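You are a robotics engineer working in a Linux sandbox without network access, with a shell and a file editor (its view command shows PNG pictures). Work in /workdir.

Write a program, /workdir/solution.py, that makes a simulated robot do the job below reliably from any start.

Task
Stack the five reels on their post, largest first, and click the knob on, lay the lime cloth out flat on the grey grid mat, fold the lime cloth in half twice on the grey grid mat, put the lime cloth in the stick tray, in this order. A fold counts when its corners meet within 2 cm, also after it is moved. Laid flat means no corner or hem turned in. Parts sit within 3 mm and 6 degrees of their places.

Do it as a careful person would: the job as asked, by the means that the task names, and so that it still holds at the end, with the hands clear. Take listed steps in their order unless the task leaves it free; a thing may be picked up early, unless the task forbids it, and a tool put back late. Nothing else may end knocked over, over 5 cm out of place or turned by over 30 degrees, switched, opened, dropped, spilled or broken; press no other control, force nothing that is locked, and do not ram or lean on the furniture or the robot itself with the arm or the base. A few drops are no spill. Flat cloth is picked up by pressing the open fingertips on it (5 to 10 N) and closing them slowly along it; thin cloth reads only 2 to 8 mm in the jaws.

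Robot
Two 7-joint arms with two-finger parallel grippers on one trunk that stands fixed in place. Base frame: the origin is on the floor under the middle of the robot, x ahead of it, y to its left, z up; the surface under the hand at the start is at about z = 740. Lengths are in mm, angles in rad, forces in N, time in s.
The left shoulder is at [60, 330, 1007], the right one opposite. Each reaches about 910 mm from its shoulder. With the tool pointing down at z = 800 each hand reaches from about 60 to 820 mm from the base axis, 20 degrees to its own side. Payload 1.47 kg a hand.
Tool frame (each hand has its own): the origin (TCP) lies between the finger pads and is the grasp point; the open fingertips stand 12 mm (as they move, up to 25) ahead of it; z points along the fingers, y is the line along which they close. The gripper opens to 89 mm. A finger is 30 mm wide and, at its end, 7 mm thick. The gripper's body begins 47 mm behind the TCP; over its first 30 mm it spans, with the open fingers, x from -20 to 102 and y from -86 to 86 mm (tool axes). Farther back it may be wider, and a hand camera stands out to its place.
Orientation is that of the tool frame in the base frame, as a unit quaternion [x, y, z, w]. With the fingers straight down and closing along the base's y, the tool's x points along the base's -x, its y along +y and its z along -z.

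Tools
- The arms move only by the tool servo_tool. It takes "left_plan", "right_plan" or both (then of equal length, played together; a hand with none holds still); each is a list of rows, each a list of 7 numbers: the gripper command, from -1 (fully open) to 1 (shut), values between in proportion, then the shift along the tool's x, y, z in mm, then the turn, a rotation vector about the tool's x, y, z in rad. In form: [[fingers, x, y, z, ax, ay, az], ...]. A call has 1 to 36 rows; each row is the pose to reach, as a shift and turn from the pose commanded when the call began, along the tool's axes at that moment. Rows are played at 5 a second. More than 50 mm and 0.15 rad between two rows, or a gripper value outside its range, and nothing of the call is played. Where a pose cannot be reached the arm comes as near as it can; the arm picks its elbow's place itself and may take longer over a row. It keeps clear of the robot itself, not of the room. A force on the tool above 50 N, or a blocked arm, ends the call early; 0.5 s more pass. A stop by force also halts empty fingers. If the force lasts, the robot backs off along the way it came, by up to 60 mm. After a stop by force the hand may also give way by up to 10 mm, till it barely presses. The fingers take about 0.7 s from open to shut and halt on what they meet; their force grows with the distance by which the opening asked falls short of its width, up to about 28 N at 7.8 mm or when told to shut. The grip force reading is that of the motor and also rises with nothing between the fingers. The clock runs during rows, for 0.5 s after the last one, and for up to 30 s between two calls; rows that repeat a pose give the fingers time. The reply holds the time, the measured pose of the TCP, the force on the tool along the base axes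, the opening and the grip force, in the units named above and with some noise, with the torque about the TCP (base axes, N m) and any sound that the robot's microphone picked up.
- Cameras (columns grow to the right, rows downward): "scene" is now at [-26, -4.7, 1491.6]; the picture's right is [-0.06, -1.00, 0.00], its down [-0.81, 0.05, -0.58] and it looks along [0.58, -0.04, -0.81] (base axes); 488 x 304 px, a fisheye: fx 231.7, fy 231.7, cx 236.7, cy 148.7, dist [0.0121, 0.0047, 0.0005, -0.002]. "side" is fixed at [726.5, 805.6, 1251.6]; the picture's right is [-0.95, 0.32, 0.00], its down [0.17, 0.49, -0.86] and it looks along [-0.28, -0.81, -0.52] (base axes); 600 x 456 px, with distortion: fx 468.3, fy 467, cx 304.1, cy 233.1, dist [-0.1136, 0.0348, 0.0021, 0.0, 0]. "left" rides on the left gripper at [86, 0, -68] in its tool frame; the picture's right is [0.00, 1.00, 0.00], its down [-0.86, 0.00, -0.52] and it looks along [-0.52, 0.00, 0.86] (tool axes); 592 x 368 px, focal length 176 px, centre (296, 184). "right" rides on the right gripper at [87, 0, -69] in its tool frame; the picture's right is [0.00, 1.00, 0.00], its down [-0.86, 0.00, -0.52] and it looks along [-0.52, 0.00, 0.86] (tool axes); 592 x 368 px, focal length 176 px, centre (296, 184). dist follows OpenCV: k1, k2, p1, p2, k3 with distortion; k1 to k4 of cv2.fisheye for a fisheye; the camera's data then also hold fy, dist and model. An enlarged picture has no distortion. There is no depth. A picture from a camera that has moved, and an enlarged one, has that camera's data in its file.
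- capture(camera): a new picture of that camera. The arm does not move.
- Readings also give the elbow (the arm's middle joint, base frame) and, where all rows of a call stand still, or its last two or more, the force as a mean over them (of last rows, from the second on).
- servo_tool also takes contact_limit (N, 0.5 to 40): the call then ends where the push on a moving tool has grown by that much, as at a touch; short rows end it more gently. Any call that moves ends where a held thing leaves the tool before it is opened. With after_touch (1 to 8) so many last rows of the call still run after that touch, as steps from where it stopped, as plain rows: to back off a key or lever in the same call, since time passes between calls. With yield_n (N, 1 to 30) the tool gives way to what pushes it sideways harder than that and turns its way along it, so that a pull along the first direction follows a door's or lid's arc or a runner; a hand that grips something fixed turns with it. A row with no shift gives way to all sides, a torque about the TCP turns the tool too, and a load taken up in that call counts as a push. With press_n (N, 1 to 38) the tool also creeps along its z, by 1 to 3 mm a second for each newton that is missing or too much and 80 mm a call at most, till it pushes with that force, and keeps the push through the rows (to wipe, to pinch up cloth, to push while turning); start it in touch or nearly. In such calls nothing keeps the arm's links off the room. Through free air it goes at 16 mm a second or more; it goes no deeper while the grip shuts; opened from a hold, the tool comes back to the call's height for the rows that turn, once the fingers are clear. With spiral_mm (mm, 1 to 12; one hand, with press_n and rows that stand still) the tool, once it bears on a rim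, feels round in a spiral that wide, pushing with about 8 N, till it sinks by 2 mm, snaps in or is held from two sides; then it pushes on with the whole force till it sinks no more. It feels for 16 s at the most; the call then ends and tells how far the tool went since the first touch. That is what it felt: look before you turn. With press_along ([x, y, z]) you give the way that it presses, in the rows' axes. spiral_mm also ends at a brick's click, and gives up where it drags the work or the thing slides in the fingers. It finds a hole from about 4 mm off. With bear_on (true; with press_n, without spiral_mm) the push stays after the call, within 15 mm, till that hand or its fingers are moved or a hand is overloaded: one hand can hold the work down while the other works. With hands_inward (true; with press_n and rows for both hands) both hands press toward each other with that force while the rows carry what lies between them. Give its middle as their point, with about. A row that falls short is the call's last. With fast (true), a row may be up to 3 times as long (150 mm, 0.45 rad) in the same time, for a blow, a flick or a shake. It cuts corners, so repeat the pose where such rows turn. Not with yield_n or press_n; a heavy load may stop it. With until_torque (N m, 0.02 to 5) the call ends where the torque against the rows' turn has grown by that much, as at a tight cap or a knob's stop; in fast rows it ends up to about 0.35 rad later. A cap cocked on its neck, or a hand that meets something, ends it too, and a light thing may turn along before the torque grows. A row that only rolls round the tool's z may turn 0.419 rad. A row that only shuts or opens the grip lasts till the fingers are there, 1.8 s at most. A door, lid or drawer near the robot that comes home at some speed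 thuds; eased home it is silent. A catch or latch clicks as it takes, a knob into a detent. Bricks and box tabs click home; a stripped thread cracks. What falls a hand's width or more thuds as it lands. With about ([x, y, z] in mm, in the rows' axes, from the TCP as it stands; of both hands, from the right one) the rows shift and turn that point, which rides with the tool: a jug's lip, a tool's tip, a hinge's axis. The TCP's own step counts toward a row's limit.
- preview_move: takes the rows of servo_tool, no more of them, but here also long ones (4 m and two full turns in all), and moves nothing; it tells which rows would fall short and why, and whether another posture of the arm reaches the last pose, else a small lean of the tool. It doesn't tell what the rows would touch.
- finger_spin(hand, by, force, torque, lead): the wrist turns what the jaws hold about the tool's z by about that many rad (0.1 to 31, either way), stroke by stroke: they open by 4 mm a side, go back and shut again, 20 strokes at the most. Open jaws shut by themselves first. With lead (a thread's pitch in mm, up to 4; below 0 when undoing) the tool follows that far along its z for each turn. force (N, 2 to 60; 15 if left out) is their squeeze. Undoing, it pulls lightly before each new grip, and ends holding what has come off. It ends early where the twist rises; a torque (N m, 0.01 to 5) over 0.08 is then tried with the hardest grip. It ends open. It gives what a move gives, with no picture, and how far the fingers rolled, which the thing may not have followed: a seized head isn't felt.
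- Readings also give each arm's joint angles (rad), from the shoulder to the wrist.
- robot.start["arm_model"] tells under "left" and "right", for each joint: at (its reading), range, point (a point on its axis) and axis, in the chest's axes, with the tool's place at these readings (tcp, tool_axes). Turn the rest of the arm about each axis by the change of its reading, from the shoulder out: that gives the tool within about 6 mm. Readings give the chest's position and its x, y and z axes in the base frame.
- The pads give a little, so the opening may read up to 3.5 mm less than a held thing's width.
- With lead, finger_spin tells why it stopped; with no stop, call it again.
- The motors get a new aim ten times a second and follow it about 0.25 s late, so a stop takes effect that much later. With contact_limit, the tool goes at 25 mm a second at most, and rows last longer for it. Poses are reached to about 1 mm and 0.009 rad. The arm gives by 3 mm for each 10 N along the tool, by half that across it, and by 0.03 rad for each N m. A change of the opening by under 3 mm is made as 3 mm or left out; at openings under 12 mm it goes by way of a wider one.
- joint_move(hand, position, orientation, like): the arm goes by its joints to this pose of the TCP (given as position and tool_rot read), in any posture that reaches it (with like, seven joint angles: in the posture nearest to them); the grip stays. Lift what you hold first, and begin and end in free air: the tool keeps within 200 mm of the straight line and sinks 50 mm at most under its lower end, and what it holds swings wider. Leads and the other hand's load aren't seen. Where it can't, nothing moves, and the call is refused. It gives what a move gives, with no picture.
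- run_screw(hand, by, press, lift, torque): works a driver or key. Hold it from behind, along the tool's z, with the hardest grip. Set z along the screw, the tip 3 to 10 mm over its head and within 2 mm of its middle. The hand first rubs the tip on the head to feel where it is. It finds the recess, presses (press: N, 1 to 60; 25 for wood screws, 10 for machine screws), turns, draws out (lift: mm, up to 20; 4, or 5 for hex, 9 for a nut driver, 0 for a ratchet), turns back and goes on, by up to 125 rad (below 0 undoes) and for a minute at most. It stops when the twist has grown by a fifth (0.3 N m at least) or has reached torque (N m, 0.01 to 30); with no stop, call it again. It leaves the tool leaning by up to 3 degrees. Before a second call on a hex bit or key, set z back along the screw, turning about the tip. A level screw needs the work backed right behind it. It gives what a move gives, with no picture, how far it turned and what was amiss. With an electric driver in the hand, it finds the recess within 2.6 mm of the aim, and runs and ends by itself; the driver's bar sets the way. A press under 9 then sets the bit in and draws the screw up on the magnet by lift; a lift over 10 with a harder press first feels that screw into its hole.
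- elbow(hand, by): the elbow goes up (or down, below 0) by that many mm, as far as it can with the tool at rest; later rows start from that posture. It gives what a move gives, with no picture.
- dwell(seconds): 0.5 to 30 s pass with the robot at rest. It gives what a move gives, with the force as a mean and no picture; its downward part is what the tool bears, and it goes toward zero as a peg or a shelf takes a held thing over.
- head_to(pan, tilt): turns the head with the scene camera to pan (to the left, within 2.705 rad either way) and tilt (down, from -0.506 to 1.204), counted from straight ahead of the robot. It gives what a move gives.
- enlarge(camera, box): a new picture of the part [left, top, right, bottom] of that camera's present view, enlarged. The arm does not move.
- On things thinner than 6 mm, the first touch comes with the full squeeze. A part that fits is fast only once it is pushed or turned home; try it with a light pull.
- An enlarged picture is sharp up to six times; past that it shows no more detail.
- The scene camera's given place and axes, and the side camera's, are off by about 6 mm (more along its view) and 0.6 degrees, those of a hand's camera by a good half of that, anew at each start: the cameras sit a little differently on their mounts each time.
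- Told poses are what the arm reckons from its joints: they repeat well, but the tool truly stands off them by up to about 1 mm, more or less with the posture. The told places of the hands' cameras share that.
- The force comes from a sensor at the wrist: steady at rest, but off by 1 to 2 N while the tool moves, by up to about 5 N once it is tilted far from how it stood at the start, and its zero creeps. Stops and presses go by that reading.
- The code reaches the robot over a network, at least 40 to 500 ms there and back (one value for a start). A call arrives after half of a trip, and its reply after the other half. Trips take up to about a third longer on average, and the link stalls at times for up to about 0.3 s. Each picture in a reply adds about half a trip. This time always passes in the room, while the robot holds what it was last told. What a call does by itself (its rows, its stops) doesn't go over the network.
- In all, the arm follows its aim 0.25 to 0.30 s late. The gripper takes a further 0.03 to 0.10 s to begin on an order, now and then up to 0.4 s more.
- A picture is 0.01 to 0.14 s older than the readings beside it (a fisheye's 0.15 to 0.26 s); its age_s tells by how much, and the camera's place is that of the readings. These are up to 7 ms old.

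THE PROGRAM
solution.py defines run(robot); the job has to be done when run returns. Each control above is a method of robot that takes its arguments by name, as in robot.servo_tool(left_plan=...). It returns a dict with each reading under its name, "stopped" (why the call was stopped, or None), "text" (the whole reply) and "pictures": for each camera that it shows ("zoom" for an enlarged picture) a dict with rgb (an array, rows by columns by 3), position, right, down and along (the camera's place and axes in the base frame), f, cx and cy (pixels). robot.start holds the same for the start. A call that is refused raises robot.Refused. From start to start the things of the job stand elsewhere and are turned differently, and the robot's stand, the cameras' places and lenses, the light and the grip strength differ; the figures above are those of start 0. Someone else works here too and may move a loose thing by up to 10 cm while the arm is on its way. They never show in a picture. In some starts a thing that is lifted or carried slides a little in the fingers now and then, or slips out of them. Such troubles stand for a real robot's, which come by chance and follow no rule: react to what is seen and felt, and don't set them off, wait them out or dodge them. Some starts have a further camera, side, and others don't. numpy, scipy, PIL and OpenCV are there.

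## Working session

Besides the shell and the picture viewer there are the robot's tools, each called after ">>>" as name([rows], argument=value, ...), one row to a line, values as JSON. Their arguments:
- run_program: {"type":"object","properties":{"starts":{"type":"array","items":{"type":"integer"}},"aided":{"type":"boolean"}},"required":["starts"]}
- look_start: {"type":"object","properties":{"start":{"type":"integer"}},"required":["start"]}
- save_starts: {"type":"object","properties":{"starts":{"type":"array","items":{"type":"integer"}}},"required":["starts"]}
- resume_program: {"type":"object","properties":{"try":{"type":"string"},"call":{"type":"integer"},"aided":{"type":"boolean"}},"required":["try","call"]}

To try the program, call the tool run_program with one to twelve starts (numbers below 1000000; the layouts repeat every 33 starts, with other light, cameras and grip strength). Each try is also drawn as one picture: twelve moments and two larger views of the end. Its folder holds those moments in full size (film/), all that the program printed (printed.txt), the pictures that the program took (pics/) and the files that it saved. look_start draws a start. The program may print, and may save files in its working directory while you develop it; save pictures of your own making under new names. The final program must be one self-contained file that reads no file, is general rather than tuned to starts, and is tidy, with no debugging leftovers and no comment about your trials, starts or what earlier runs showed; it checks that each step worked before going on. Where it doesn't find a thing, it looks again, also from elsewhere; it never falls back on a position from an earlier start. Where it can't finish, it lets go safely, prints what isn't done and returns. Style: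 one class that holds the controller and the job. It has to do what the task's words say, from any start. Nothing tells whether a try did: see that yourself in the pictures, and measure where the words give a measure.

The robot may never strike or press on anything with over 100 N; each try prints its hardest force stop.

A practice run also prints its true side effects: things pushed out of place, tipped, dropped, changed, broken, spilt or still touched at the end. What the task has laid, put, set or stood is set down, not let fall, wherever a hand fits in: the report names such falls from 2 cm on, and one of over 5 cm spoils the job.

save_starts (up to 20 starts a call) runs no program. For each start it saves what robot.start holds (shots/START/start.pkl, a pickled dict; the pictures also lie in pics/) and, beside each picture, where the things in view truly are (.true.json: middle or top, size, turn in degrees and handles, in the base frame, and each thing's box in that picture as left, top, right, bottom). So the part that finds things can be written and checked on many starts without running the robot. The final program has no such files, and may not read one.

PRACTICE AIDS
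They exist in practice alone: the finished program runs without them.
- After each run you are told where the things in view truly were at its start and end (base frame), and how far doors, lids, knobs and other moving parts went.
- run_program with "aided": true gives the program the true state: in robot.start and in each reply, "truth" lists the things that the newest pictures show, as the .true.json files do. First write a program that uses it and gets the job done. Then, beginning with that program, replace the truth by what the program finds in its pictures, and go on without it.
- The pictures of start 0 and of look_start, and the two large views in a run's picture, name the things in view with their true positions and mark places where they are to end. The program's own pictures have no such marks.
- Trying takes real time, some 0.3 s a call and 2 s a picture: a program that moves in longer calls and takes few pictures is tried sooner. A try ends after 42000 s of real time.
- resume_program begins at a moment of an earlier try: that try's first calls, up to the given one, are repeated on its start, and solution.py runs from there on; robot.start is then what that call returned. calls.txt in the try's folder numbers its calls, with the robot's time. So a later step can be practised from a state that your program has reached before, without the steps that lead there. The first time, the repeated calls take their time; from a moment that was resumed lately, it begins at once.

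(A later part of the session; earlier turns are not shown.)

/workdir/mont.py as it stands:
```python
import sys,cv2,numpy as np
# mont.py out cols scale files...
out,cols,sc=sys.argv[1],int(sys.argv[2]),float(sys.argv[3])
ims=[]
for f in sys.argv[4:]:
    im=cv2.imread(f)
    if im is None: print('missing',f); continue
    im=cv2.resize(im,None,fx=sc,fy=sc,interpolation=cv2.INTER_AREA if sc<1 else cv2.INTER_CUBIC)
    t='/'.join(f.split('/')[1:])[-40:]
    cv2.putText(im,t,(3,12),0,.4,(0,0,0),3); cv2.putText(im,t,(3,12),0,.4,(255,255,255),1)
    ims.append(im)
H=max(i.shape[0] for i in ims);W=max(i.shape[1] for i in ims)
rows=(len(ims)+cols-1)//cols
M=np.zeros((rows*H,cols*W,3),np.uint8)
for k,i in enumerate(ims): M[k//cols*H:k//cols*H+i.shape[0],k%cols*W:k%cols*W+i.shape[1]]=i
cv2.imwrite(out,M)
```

View /workdir/pics/m.png

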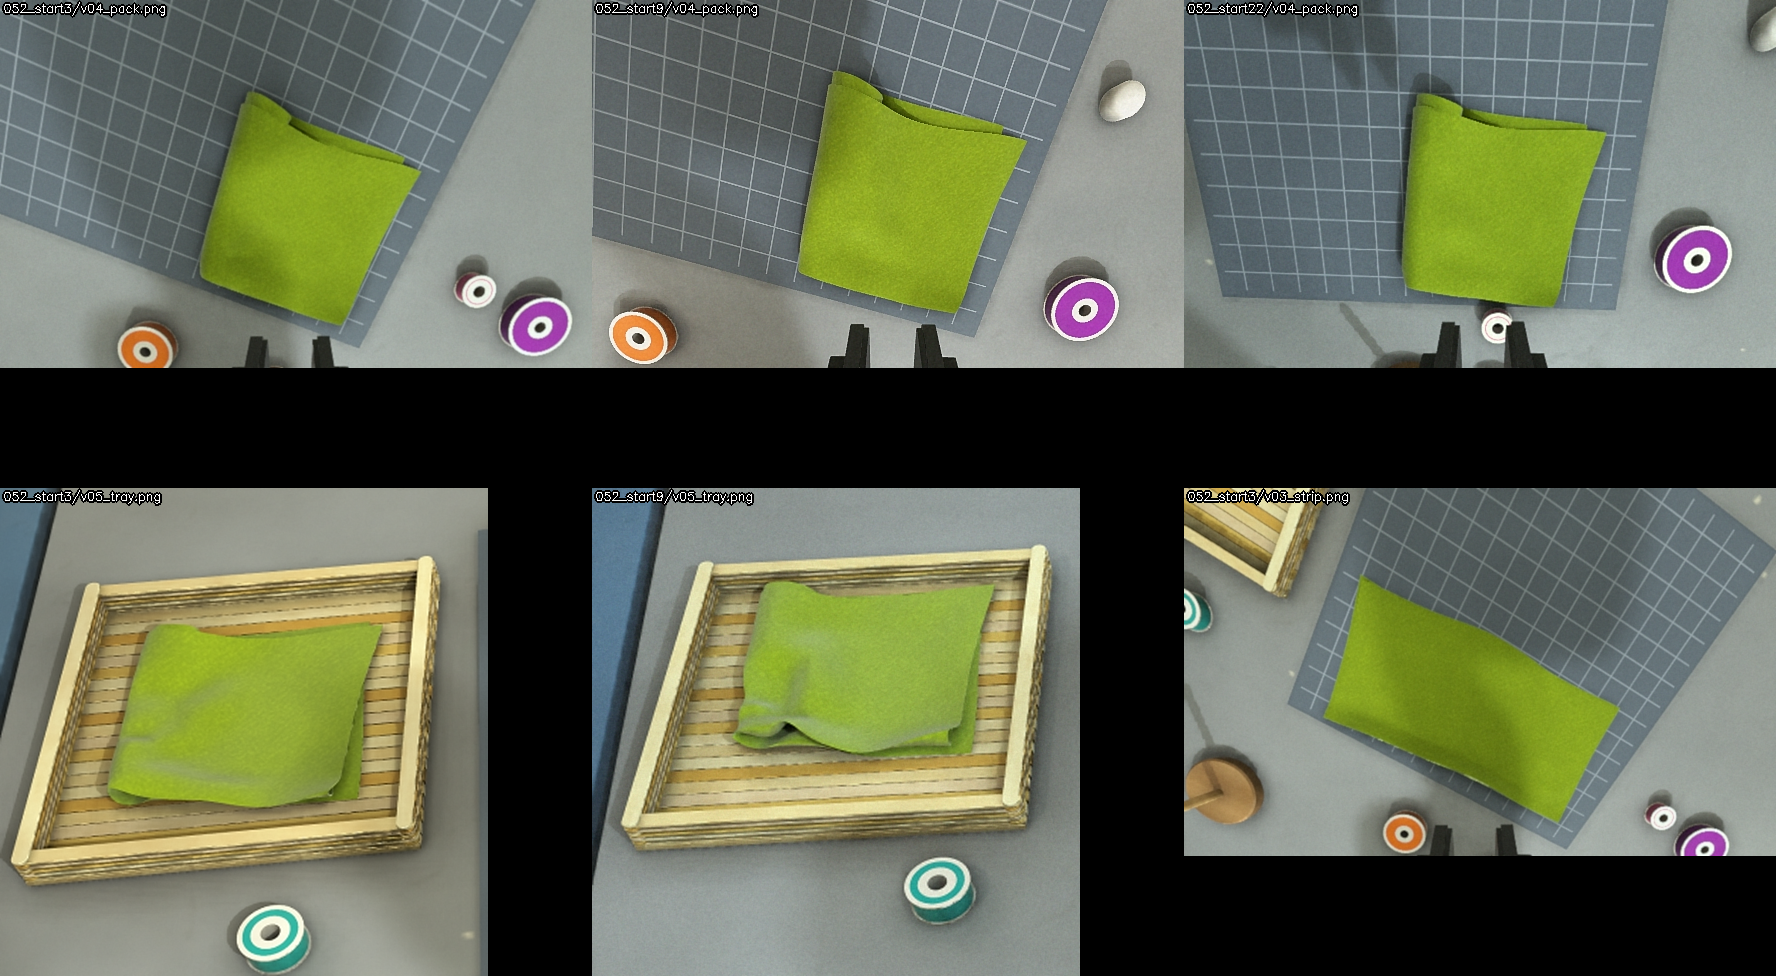

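```bash
cd /workdir; for d in runs/047_* runs/048_*; do echo == $d; grep -v SHORT $d/printed.txt | cut -c1-170 | head -8; done; sed -n 1,60p dev/e32.py | cut -c1-220
```

```text
== runs/047_start3
{}
F1 top longer L -5 R 1 lat -3 -3 yaw 6
rough [[1, 7], [2, -8], [2, -4], [-5, 4]] z 1 4 3 3 GAP 16 top 25.0 jaws 18.0 18.0
tube len 147
  l z 1.4 f 6.0 lever 26/19  r z 1.0 f 5.1 lever 21/19
pinched [[4, 6], [-7, -2], [5, -6], [-2, 2]] z 1 4 3 3 GAP 14 top 33.0 jaws 2.0 4.4
hang [[-37, -48], [37, 48], [38, 53], [-39, -52]] z 1 11 7 3 GAP 130 top 155.0 jaws 2.0 2.0
down [[8, -67], [-6, 65], [-4, 69], [2, -66]] z 1 2 1 3 GAP 136 top 26.0 jaws 2.0 2.0
== runs/047_start7
{'d': 24, 'h': 3.0, 'minor': 75, 'hi': 60}
F1 top longer L -3 R -0 lat -5 -4 yaw 5
rough [[1, 9], [1, -8], [1, -4], [-3, 4]] z 1 4 3 3 GAP 17 top 26.0 jaws 18.1 18.1
tube len 145
  l z 1.6 f 5.8 lever 6/17  r z 1.2 f 5.6 lever 21/17
pinched [[2, 8], [-3, -8], [3, -4], [-2, 4]] z 1 4 3 3 GAP 17 top 27.0 jaws 1.9 1.9
hang [[-31, -31], [40, 26], [25, 38], [-34, -33]] z 1 17 11 3 GAP 96 top 162.0 jaws 1.9 1.9
down [[6, -42], [0, 32], [-5, 54], [-1, -44]] z 1 2 1 2 GAP 98 top 54.0 jaws 1.9 1.9
== runs/047_start9
{'d': 34, 'h': 3.0, 'minor': 120, 'hi': 65}
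F1 top longer L -4 R -0 lat -7 -4 yaw 5
rough [[-1, 7], [3, -8], [3, -2], [-5, 3]] z 1 4 3 2 GAP 16 top 32.0 jaws 17.8 17.8
tube len 146
  l z 1.3 f 6.5 lever 21/22  r z 1.6 f 5.7 lever 11/22
pinched [[0, 6], [1, -8], [2, -1], [-4, 3]] z 1 4 3 2 GAP 15 top 22.0 jaws 11.5 3.8
hang [[-31, -5], [9, 0], [11, 4], [10, 1]] z 1 25 12 5 GAP 47 top 158.0 jaws 7.3 2.8
down [[12, -1], [-13, -2], [-1, 3], [2, 0]] z 1 4 3 3 GAP 25 top 32.0 jaws 7.3 2.8
== runs/048_start0
{'mode': 3, 'extra': 5}
F1 top longer L -4 R 2 lat -4 -3 yaw 5
F1 free top longer L -4 R 2 lat -5 -2 yaw 5
  r z 0.4 f 6.4 lever 14/16
tube held top longer L -4 R 2 lat -4 -3 yaw 4
 l 17.8/0 r 8.0/5
F2 [[9, -7], [-5, 6], [-4, 2], [0, -1]] z 4 1 1 3 GAP 19 top 23.0 jaws 17.8 17.8
  l z -0.2 f 6.3 lever 31/29
== runs/048_start3
{'mode': 1, 'via': -1}
F1 top longer L -4 R -0 lat -5 -2 yaw 5
F2 [[0, 3], [3, -3], [3, 2], [-5, -2]] z 1 4 3 2 GAP 9 top 23.0 jaws 18.0 18.0
  r z -0.4 f 5.4 lever 28/29
loop held [[1, 9], [3, -13], [0, 1], [-4, 4]] z 1 4 3 3 GAP 22 top 40.0 jaws 18.0 2.4
turned [[-4, 10], [12, -12], [-1, -1], [-7, 3]] z 1 4 3 3 GAP 28 top 44.0 jaws 18.0 2.4
turned free [[-4, 10], [12, -12], [-1, -1], [-7, 3]] z 1 4 3 3 GAP 27 top 31.0 jaws 18.0 23.6
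  l z 0.2 f 6.3 lever 33/29
== runs/048_start7
{'mode': 1, 'via': -1, 't_in': 62, 'back': 30, 'radius': 75}
F1 top longer L -3 R -0 lat -4 -4 yaw 6
F2 [[-1, 5], [3, -6], [3, 0], [-5, 1]] z 1 4 2 2 GAP 11 top 26.0 jaws 18.1 18.1
  r z -0.3 f 5.9 lever 39/35
loop held [[-3, 15], [5, -19], [5, -6], [-7, 10]] z 0 5 2 4 GAP 35 top 44.0 jaws 18.1 4.8
turned [[-11, 14], [17, -18], [8, -6], [-14, 9]] z 1 4 2 4 GAP 43 top 43.0 jaws 18.1 2.2
turned free [[-11, 14], [17, -17], [7, -6], [-13, 9]] z 1 4 2 4 GAP 42 top 26.0 jaws 18.1 23.7
  l z -1.7 f 6.5 lever -1/35
== runs/048_start9
{'mode': 1, 't_in': 40, 'via': -1, 'radius': 115}
F1 top longer L -3 R 1 lat -5 -3 yaw 5
F2 [[0, 5], [2, -5], [3, -1], [-5, 1]] z 1 4 2 2 GAP 10 top 25.0 jaws 18.5 17.8
  r z 0.1 f 6.0 lever 34/24
loop held [[0, 9], [4, -15], [1, 1], [-5, 5]] z 1 4 3 3 GAP 25 top 41.0 jaws 18.5 2.8
turned [[-6, 9], [14, -11], [0, 0], [-8, 2]] z 1 4 3 3 GAP 29 top 41.0 jaws 18.5 2.8
turned free [[-6, 9], [14, -10], [0, 0], [-8, 2]] z 1 4 3 3 GAP 28 top 27.0 jaws 18.5 23.4
  l z -0.4 f 5.9 lever 27/24
P = dict(b1l=1.5, b1r=-1, lean=25, tube=-90, minor=100, hi=50, over=0, short=0, d=28, out=10, h=3.6, f=6, inM=27, inC=27, pitch=5, lean2=25, low=8, low2=11)
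def corners(j, tag, ax, fresh=True):
    C = j.C(fresh=fresh); R = (C - C.mean(0)) @ ax
    print(tag, R.round().astype(int).tolist(), 'z', *(C[:, 2] - MAT).round().astype(int), 'GAP %.0f' % max(norm(p - q) for p in C for q in C), 'top', j.T['lime cloth']['top_z'] - 742, 'jaws %.1f %.1f' % (j.width('left'),
    return C
def strip(j, tag, fresh=True):
    C = j.C(fresh=fresh); ey = unit(at(C[0] + C[3] - C[1] - C[2], 0)); ex = np.cross(ey, Z)
    print(tag, 'top longer L %.0f R %.0f' % ((C[3] - C[0]) @ ex, (C[2] - C[1]) @ ex), 'lat %.0f %.0f' % ((C[3] - C[0]) @ ey, (C[2] - C[1]) @ ey), 'yaw %.0f' % np.degrees(heading(ex)))
def run(robot):
    try: go(robot)
    except Exception as e:
        import traceback; print('ERR', repr(e), [f.name for f in traceback.extract_tb(e.__traceback__)][2:6])
def go(robot):
    j = Dev(robot); j.aided_scene(); j.parts = []; j.stacked = 5; mat = j.mat; n = j.layout(); P.update(PAR.get(n, {})); print(PAR.get(n))
    look = j.look; j.tag = 'look'; j.note = lambda *a: None
    def spy(cam, p, r):
        pic = look(cam, p, r); j.keep(j.tag, cam, pic); return pic
    j.calibrate('right'); j.look = spy; j.peek = lambda tag, p, r: j.keep(tag, 'scene', look('scene', p, r))
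    o = j.view_cloth(j.C().mean(0), 240); C = o.corners(along(rad(12))); a = heading(C[2] + C[3] - C[0] - C[1])
    j.shift(C.mean(0), mat + vec(-12, 10, 0), rad(4 if mat[1] > -200 else 8) - a)
    o = j.view_cloth(mat)
    near_left, near_right, far_right, far_left = o.corners(X)
    ahead = unit(far_left + far_right - near_left - near_right); way = -ahead
    left, azimuth = np.cross(Z, ahead), heading(ahead) - np.pi / 2
    points = {'left': o.rim((near_left + far_left) / 2 + P['b1l'] * ahead, left) - 23 * left,
              'right': o.rim((near_right + far_right) / 2 + P['b1r'] * ahead, -left) + 26 * left}
    for pitch in rad(np.arange(0, 40, 2)):
        holds = {'right': (points['right'], frame(azimuth)), 'left': (points['left'], frame(azimuth, pitch))}
        routes = j.sweep(holds, way, o.centre[0] - (mat[0] + P['tube'] + 151), 136, P['lean'], P['low'])
        if j.least_margin({'left': routes['left']}) > 4 and j.margin('left', *holds['left'], 40) > 4: break
    j.pinch(holds, 40, 7, 4, 1)
    j.move(routes, 12); strip(j, 'F1')
    ax = np.c_[ahead, left]
    def let_go(hand, w=18): j.grip({hand: w}); j.go(hand, j.tip(hand) - 60 * j.axes(hand)[:, 2], step=15)
    ends = {h: routes[h][-1][0] for h in HANDS}
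    let_go('left')
    if P['mode'] == 3:
        let_go('right'); j.tag = 'strip'; o = j.view_cloth((ends['left'] + ends['right']) / 2 + 70 * ahead, 190); strip(j, 'F1 free', 0)
        nl, nr, fr, fl = o.corners(ahead); pin = o.rim(nl - 26 * left, way) - 24 * way
        end_pinch(j, {'right': (pin, frame(heading(left)))}, way, 24, 8, 2, 6); strip(j, 'tube held'); j.st('')
        start = pin; end = o.rim(nr + (26 - P['extra']) * left, way) - 16 * way
    else:
        j.park('left'); start, end = ends['right'], ends['left'] + (P['extra'] - 3) * left
    swing(j, 'right', start, end, ahead); let_go('right')
    mid = (start + end) / 2; outward = unit(at(start - end, 0)); centre = mid - 75 * outward + 65 * ahead
    j.tag = 'pack'; o = j.view_cloth(centre, 150); corners(j, 'F2', ax, 0)
    tray, yaw = j.tray; entry = along(yaw + np.pi / 2)
    if P['mode'] == 1:
        outward = take(j, 'right', o, outward, P['via']); place = turn_pack(j, 'right', outward, entry); let_go('right', 24); outward = entry
        o = j.view_cloth(place - 50 * entry, 150); corners(j, 'turned free', np.c_[np.cross(Z, entry), -entry], 0)
    outward = take(j, 'left', o, outward, 1 if P['mode'] == 2 else -1)
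    if P['mode'] == 2: turn_pack(j, 'left', outward, entry)
    bx = np.c_[np.cross(Z, entry), -entry] * (-1 if P['mode'] == 3 else 1)
    side = np.sign(j.axes('left')[:, 0] @ np.cross(Z, entry)); high = P['t_high']; before = at(tray, MAT) - (TRAY_SIDE / 2 + 35) * entry
    route = [(before - 15 * entry, 20, 30), (before, high, 35), (tray - 60 * entry, high, 35), (tray, high - 10, 35), (tray + 35 * entry, 28, 30), (tray + 52 * entry, 14, 25)]
    route = [(at(p, MAT + z), turn(np.cross(Z, entry), rad(lean)) @ frame(heading(entry) + side * np.pi / 2, rad(10))) for p, z, lean in route]
    j.move({'left': route[:3]}, 12); corners(j, 'rim', bx); j.side(before, 400, 'rim')
    j.move({'left': route[3:]}, 12); corners(j, 'in', bx)
    let_go('left', 24); j.park('left'); C = corners(j, 'TRAY', bx); print((C.mean(0) - tray) @ bx); j.peek('tray', tray, 150); j.side(tray, 330, 'tray')
    print(round(time.time() - j.t0))
```

```bash
cd /workdir && sed -n 28,50p runs/052_start31/calls.txt | cut -c1-200; python mont.py pics/m.png 3 .8 runs/052_start31/v0[123]*.png
```

```text
28 51.5 s servo_tool
29 53.2 s servo_tool
30 54.5 s servo_tool
31 56.1 s servo_tool
32 58.1 s servo_tool
33 59.2 s servo_tool
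34 61.0 s servo_tool
35 64.9 s joint_move
36 66.7 s servo_tool
37 69.1 s joint_move
38 69.3 s enlarge
39 72.4 s joint_move
40 74.5 s servo_tool
41 78.1 s joint_move
42 80.9 s servo_tool
43 82.2 s servo_tool
44 83.6 s servo_tool
45 85.2 s servo_tool
46 92.8 s servo_tool
47 100.8 s servo_tool
48 102.7 s servo_tool
49 103.9 s servo_tool
50 105.7 s servo_tool
```

View /workdir/pics/m.png

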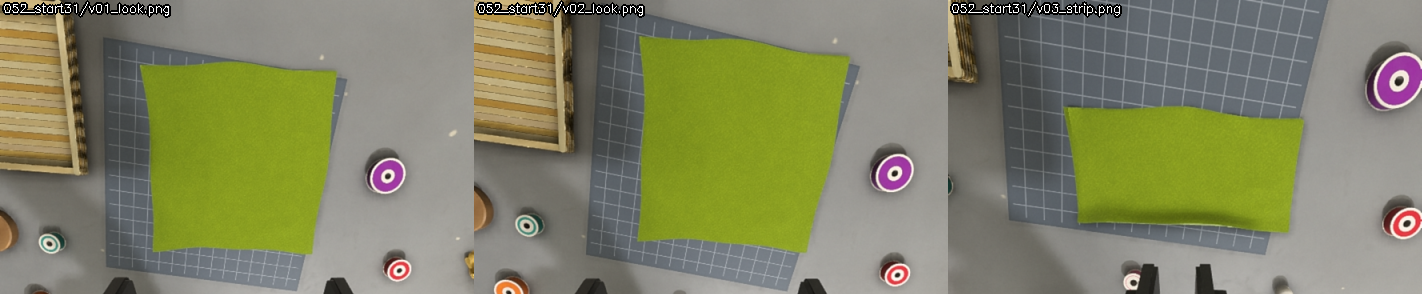

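```bash
cd /workdir && sed -n '/^def swing/,/^def take/p' dev/e32.py | cut -c1-240; tail -3 dev/e32.py | cut -c1-400
```

```text
def swing(j, hand, start, end, hemward):
    mid = (start + end) / 2; out = unit(at(start - end, 0)); radius = norm(at(end - start, 0)) / 2; sense = np.cross(out, hemward)[2]
    route = []
    for a in np.linspace(0, np.pi, 13)[1:]:
        lean = P['lean'] * np.interp(a, [0, .5, 1, 3.2], [-1, 0, .6, 1])
        radial = np.cos(a) * out + np.sin(a) * hemward
        p = mid + radius * np.cos(a) * out + P['minor'] * np.sin(a) * hemward
        z = np.interp(a, [0, .6, 1.2, 2.2, 2.9, np.pi], [8, P['hi'] * .8, P['hi'], P['hi'], 24, 12])
        route.append((at(p, MAT + z), turn(-sense * radial, rad(lean)) @ frame(heading(radial))))
    j.move({hand: route}, 12)
def end_pinch(j, holds, outward, depth, out, h, force):
    W = depth + out
    start = {hand: end_pose(pin, outward, R, W, h) for hand, (pin, R) in holds.items()}
    for hand in sorted(holds, key=j.parked.__contains__):
        j.fly(hand, start[hand][0] + 45 * Z, start[hand][1])
    j.grip(dict.fromkeys(holds, W))
    j.move({hand: [(p + 4 * Z, R)] * 3 for hand, (p, R) in start.items()})
    zero = {hand: (vec(*j.state[hand + '_ft_force']), vec(*j.state[hand + '_torque'])) for hand in holds}
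    j.grip(dict.fromkeys(holds, W), 8, press_n=force)
    for hand in holds:
        f, t = vec(*j.state[hand + '_ft_force']) - zero[hand][0], vec(*j.state[hand + '_torque']) - zero[hand][1]
        arm = -((t * 1000 - np.cross(-Z * finger_length(W), f)) @ np.cross(Z, outward)) / f[2]
        print('  %s z %.1f f %.1f lever %.0f/%.0f' % (hand[0], j.tip(hand)[2] - start[hand][0][2], f[2], arm, W / 2), end='')
    print()
    paths = {}
    for hand, (pin, R) in holds.items():
        p0, R0 = start[hand]; off = j.tcp(hand) - (p0 - R0[:, 2] * finger_length(W)); paths[hand] = []
        for w in (*np.linspace(W, 14, int((W - 14) / 3.5)), 7, 0, 0):
            p, Q = end_pose(pin, outward, R, max(w, 4), h)
            paths[hand].append((p - Q[:, 2] * finger_length(w) + off, Q, w))
    j.play(paths, press_n=force)
def end_pose(pin, outward, R, width, h):
    roll = np.arcsin(h / (max(width, 26) + 7)); axes = turn(np.cross(Z, outward), roll) @ R
    across = np.cos(roll) * outward - np.sin(roll) * Z
    return at(pin, MAT + h) + across * width / 2, axes
P.update(extra=11, t_in=50, t_h=3.5, t_high=55, radius=95, back=70, via=1, mode=1, hi=55)
PAR = {3: dict(mode=1, via=-1), 7: dict(mode=1, via=-1, t_in=62, back=30, radius=75), 9: dict(mode=1, t_in=40, via=-1, radius=115), 0: dict(mode=3, extra=5)}
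    return at(pin, MAT + h) + across * width / 2, axes
P.update(extra=11, t_in=50, t_h=3.5, t_high=55, radius=95, back=70, via=1, mode=1, hi=55)
PAR = {3: dict(mode=1, via=-1), 7: dict(mode=1, via=-1, t_in=62, back=30, radius=75), 9: dict(mode=1, t_in=40, via=-1, radius=115), 0: dict(mode=3, extra=5)}
```

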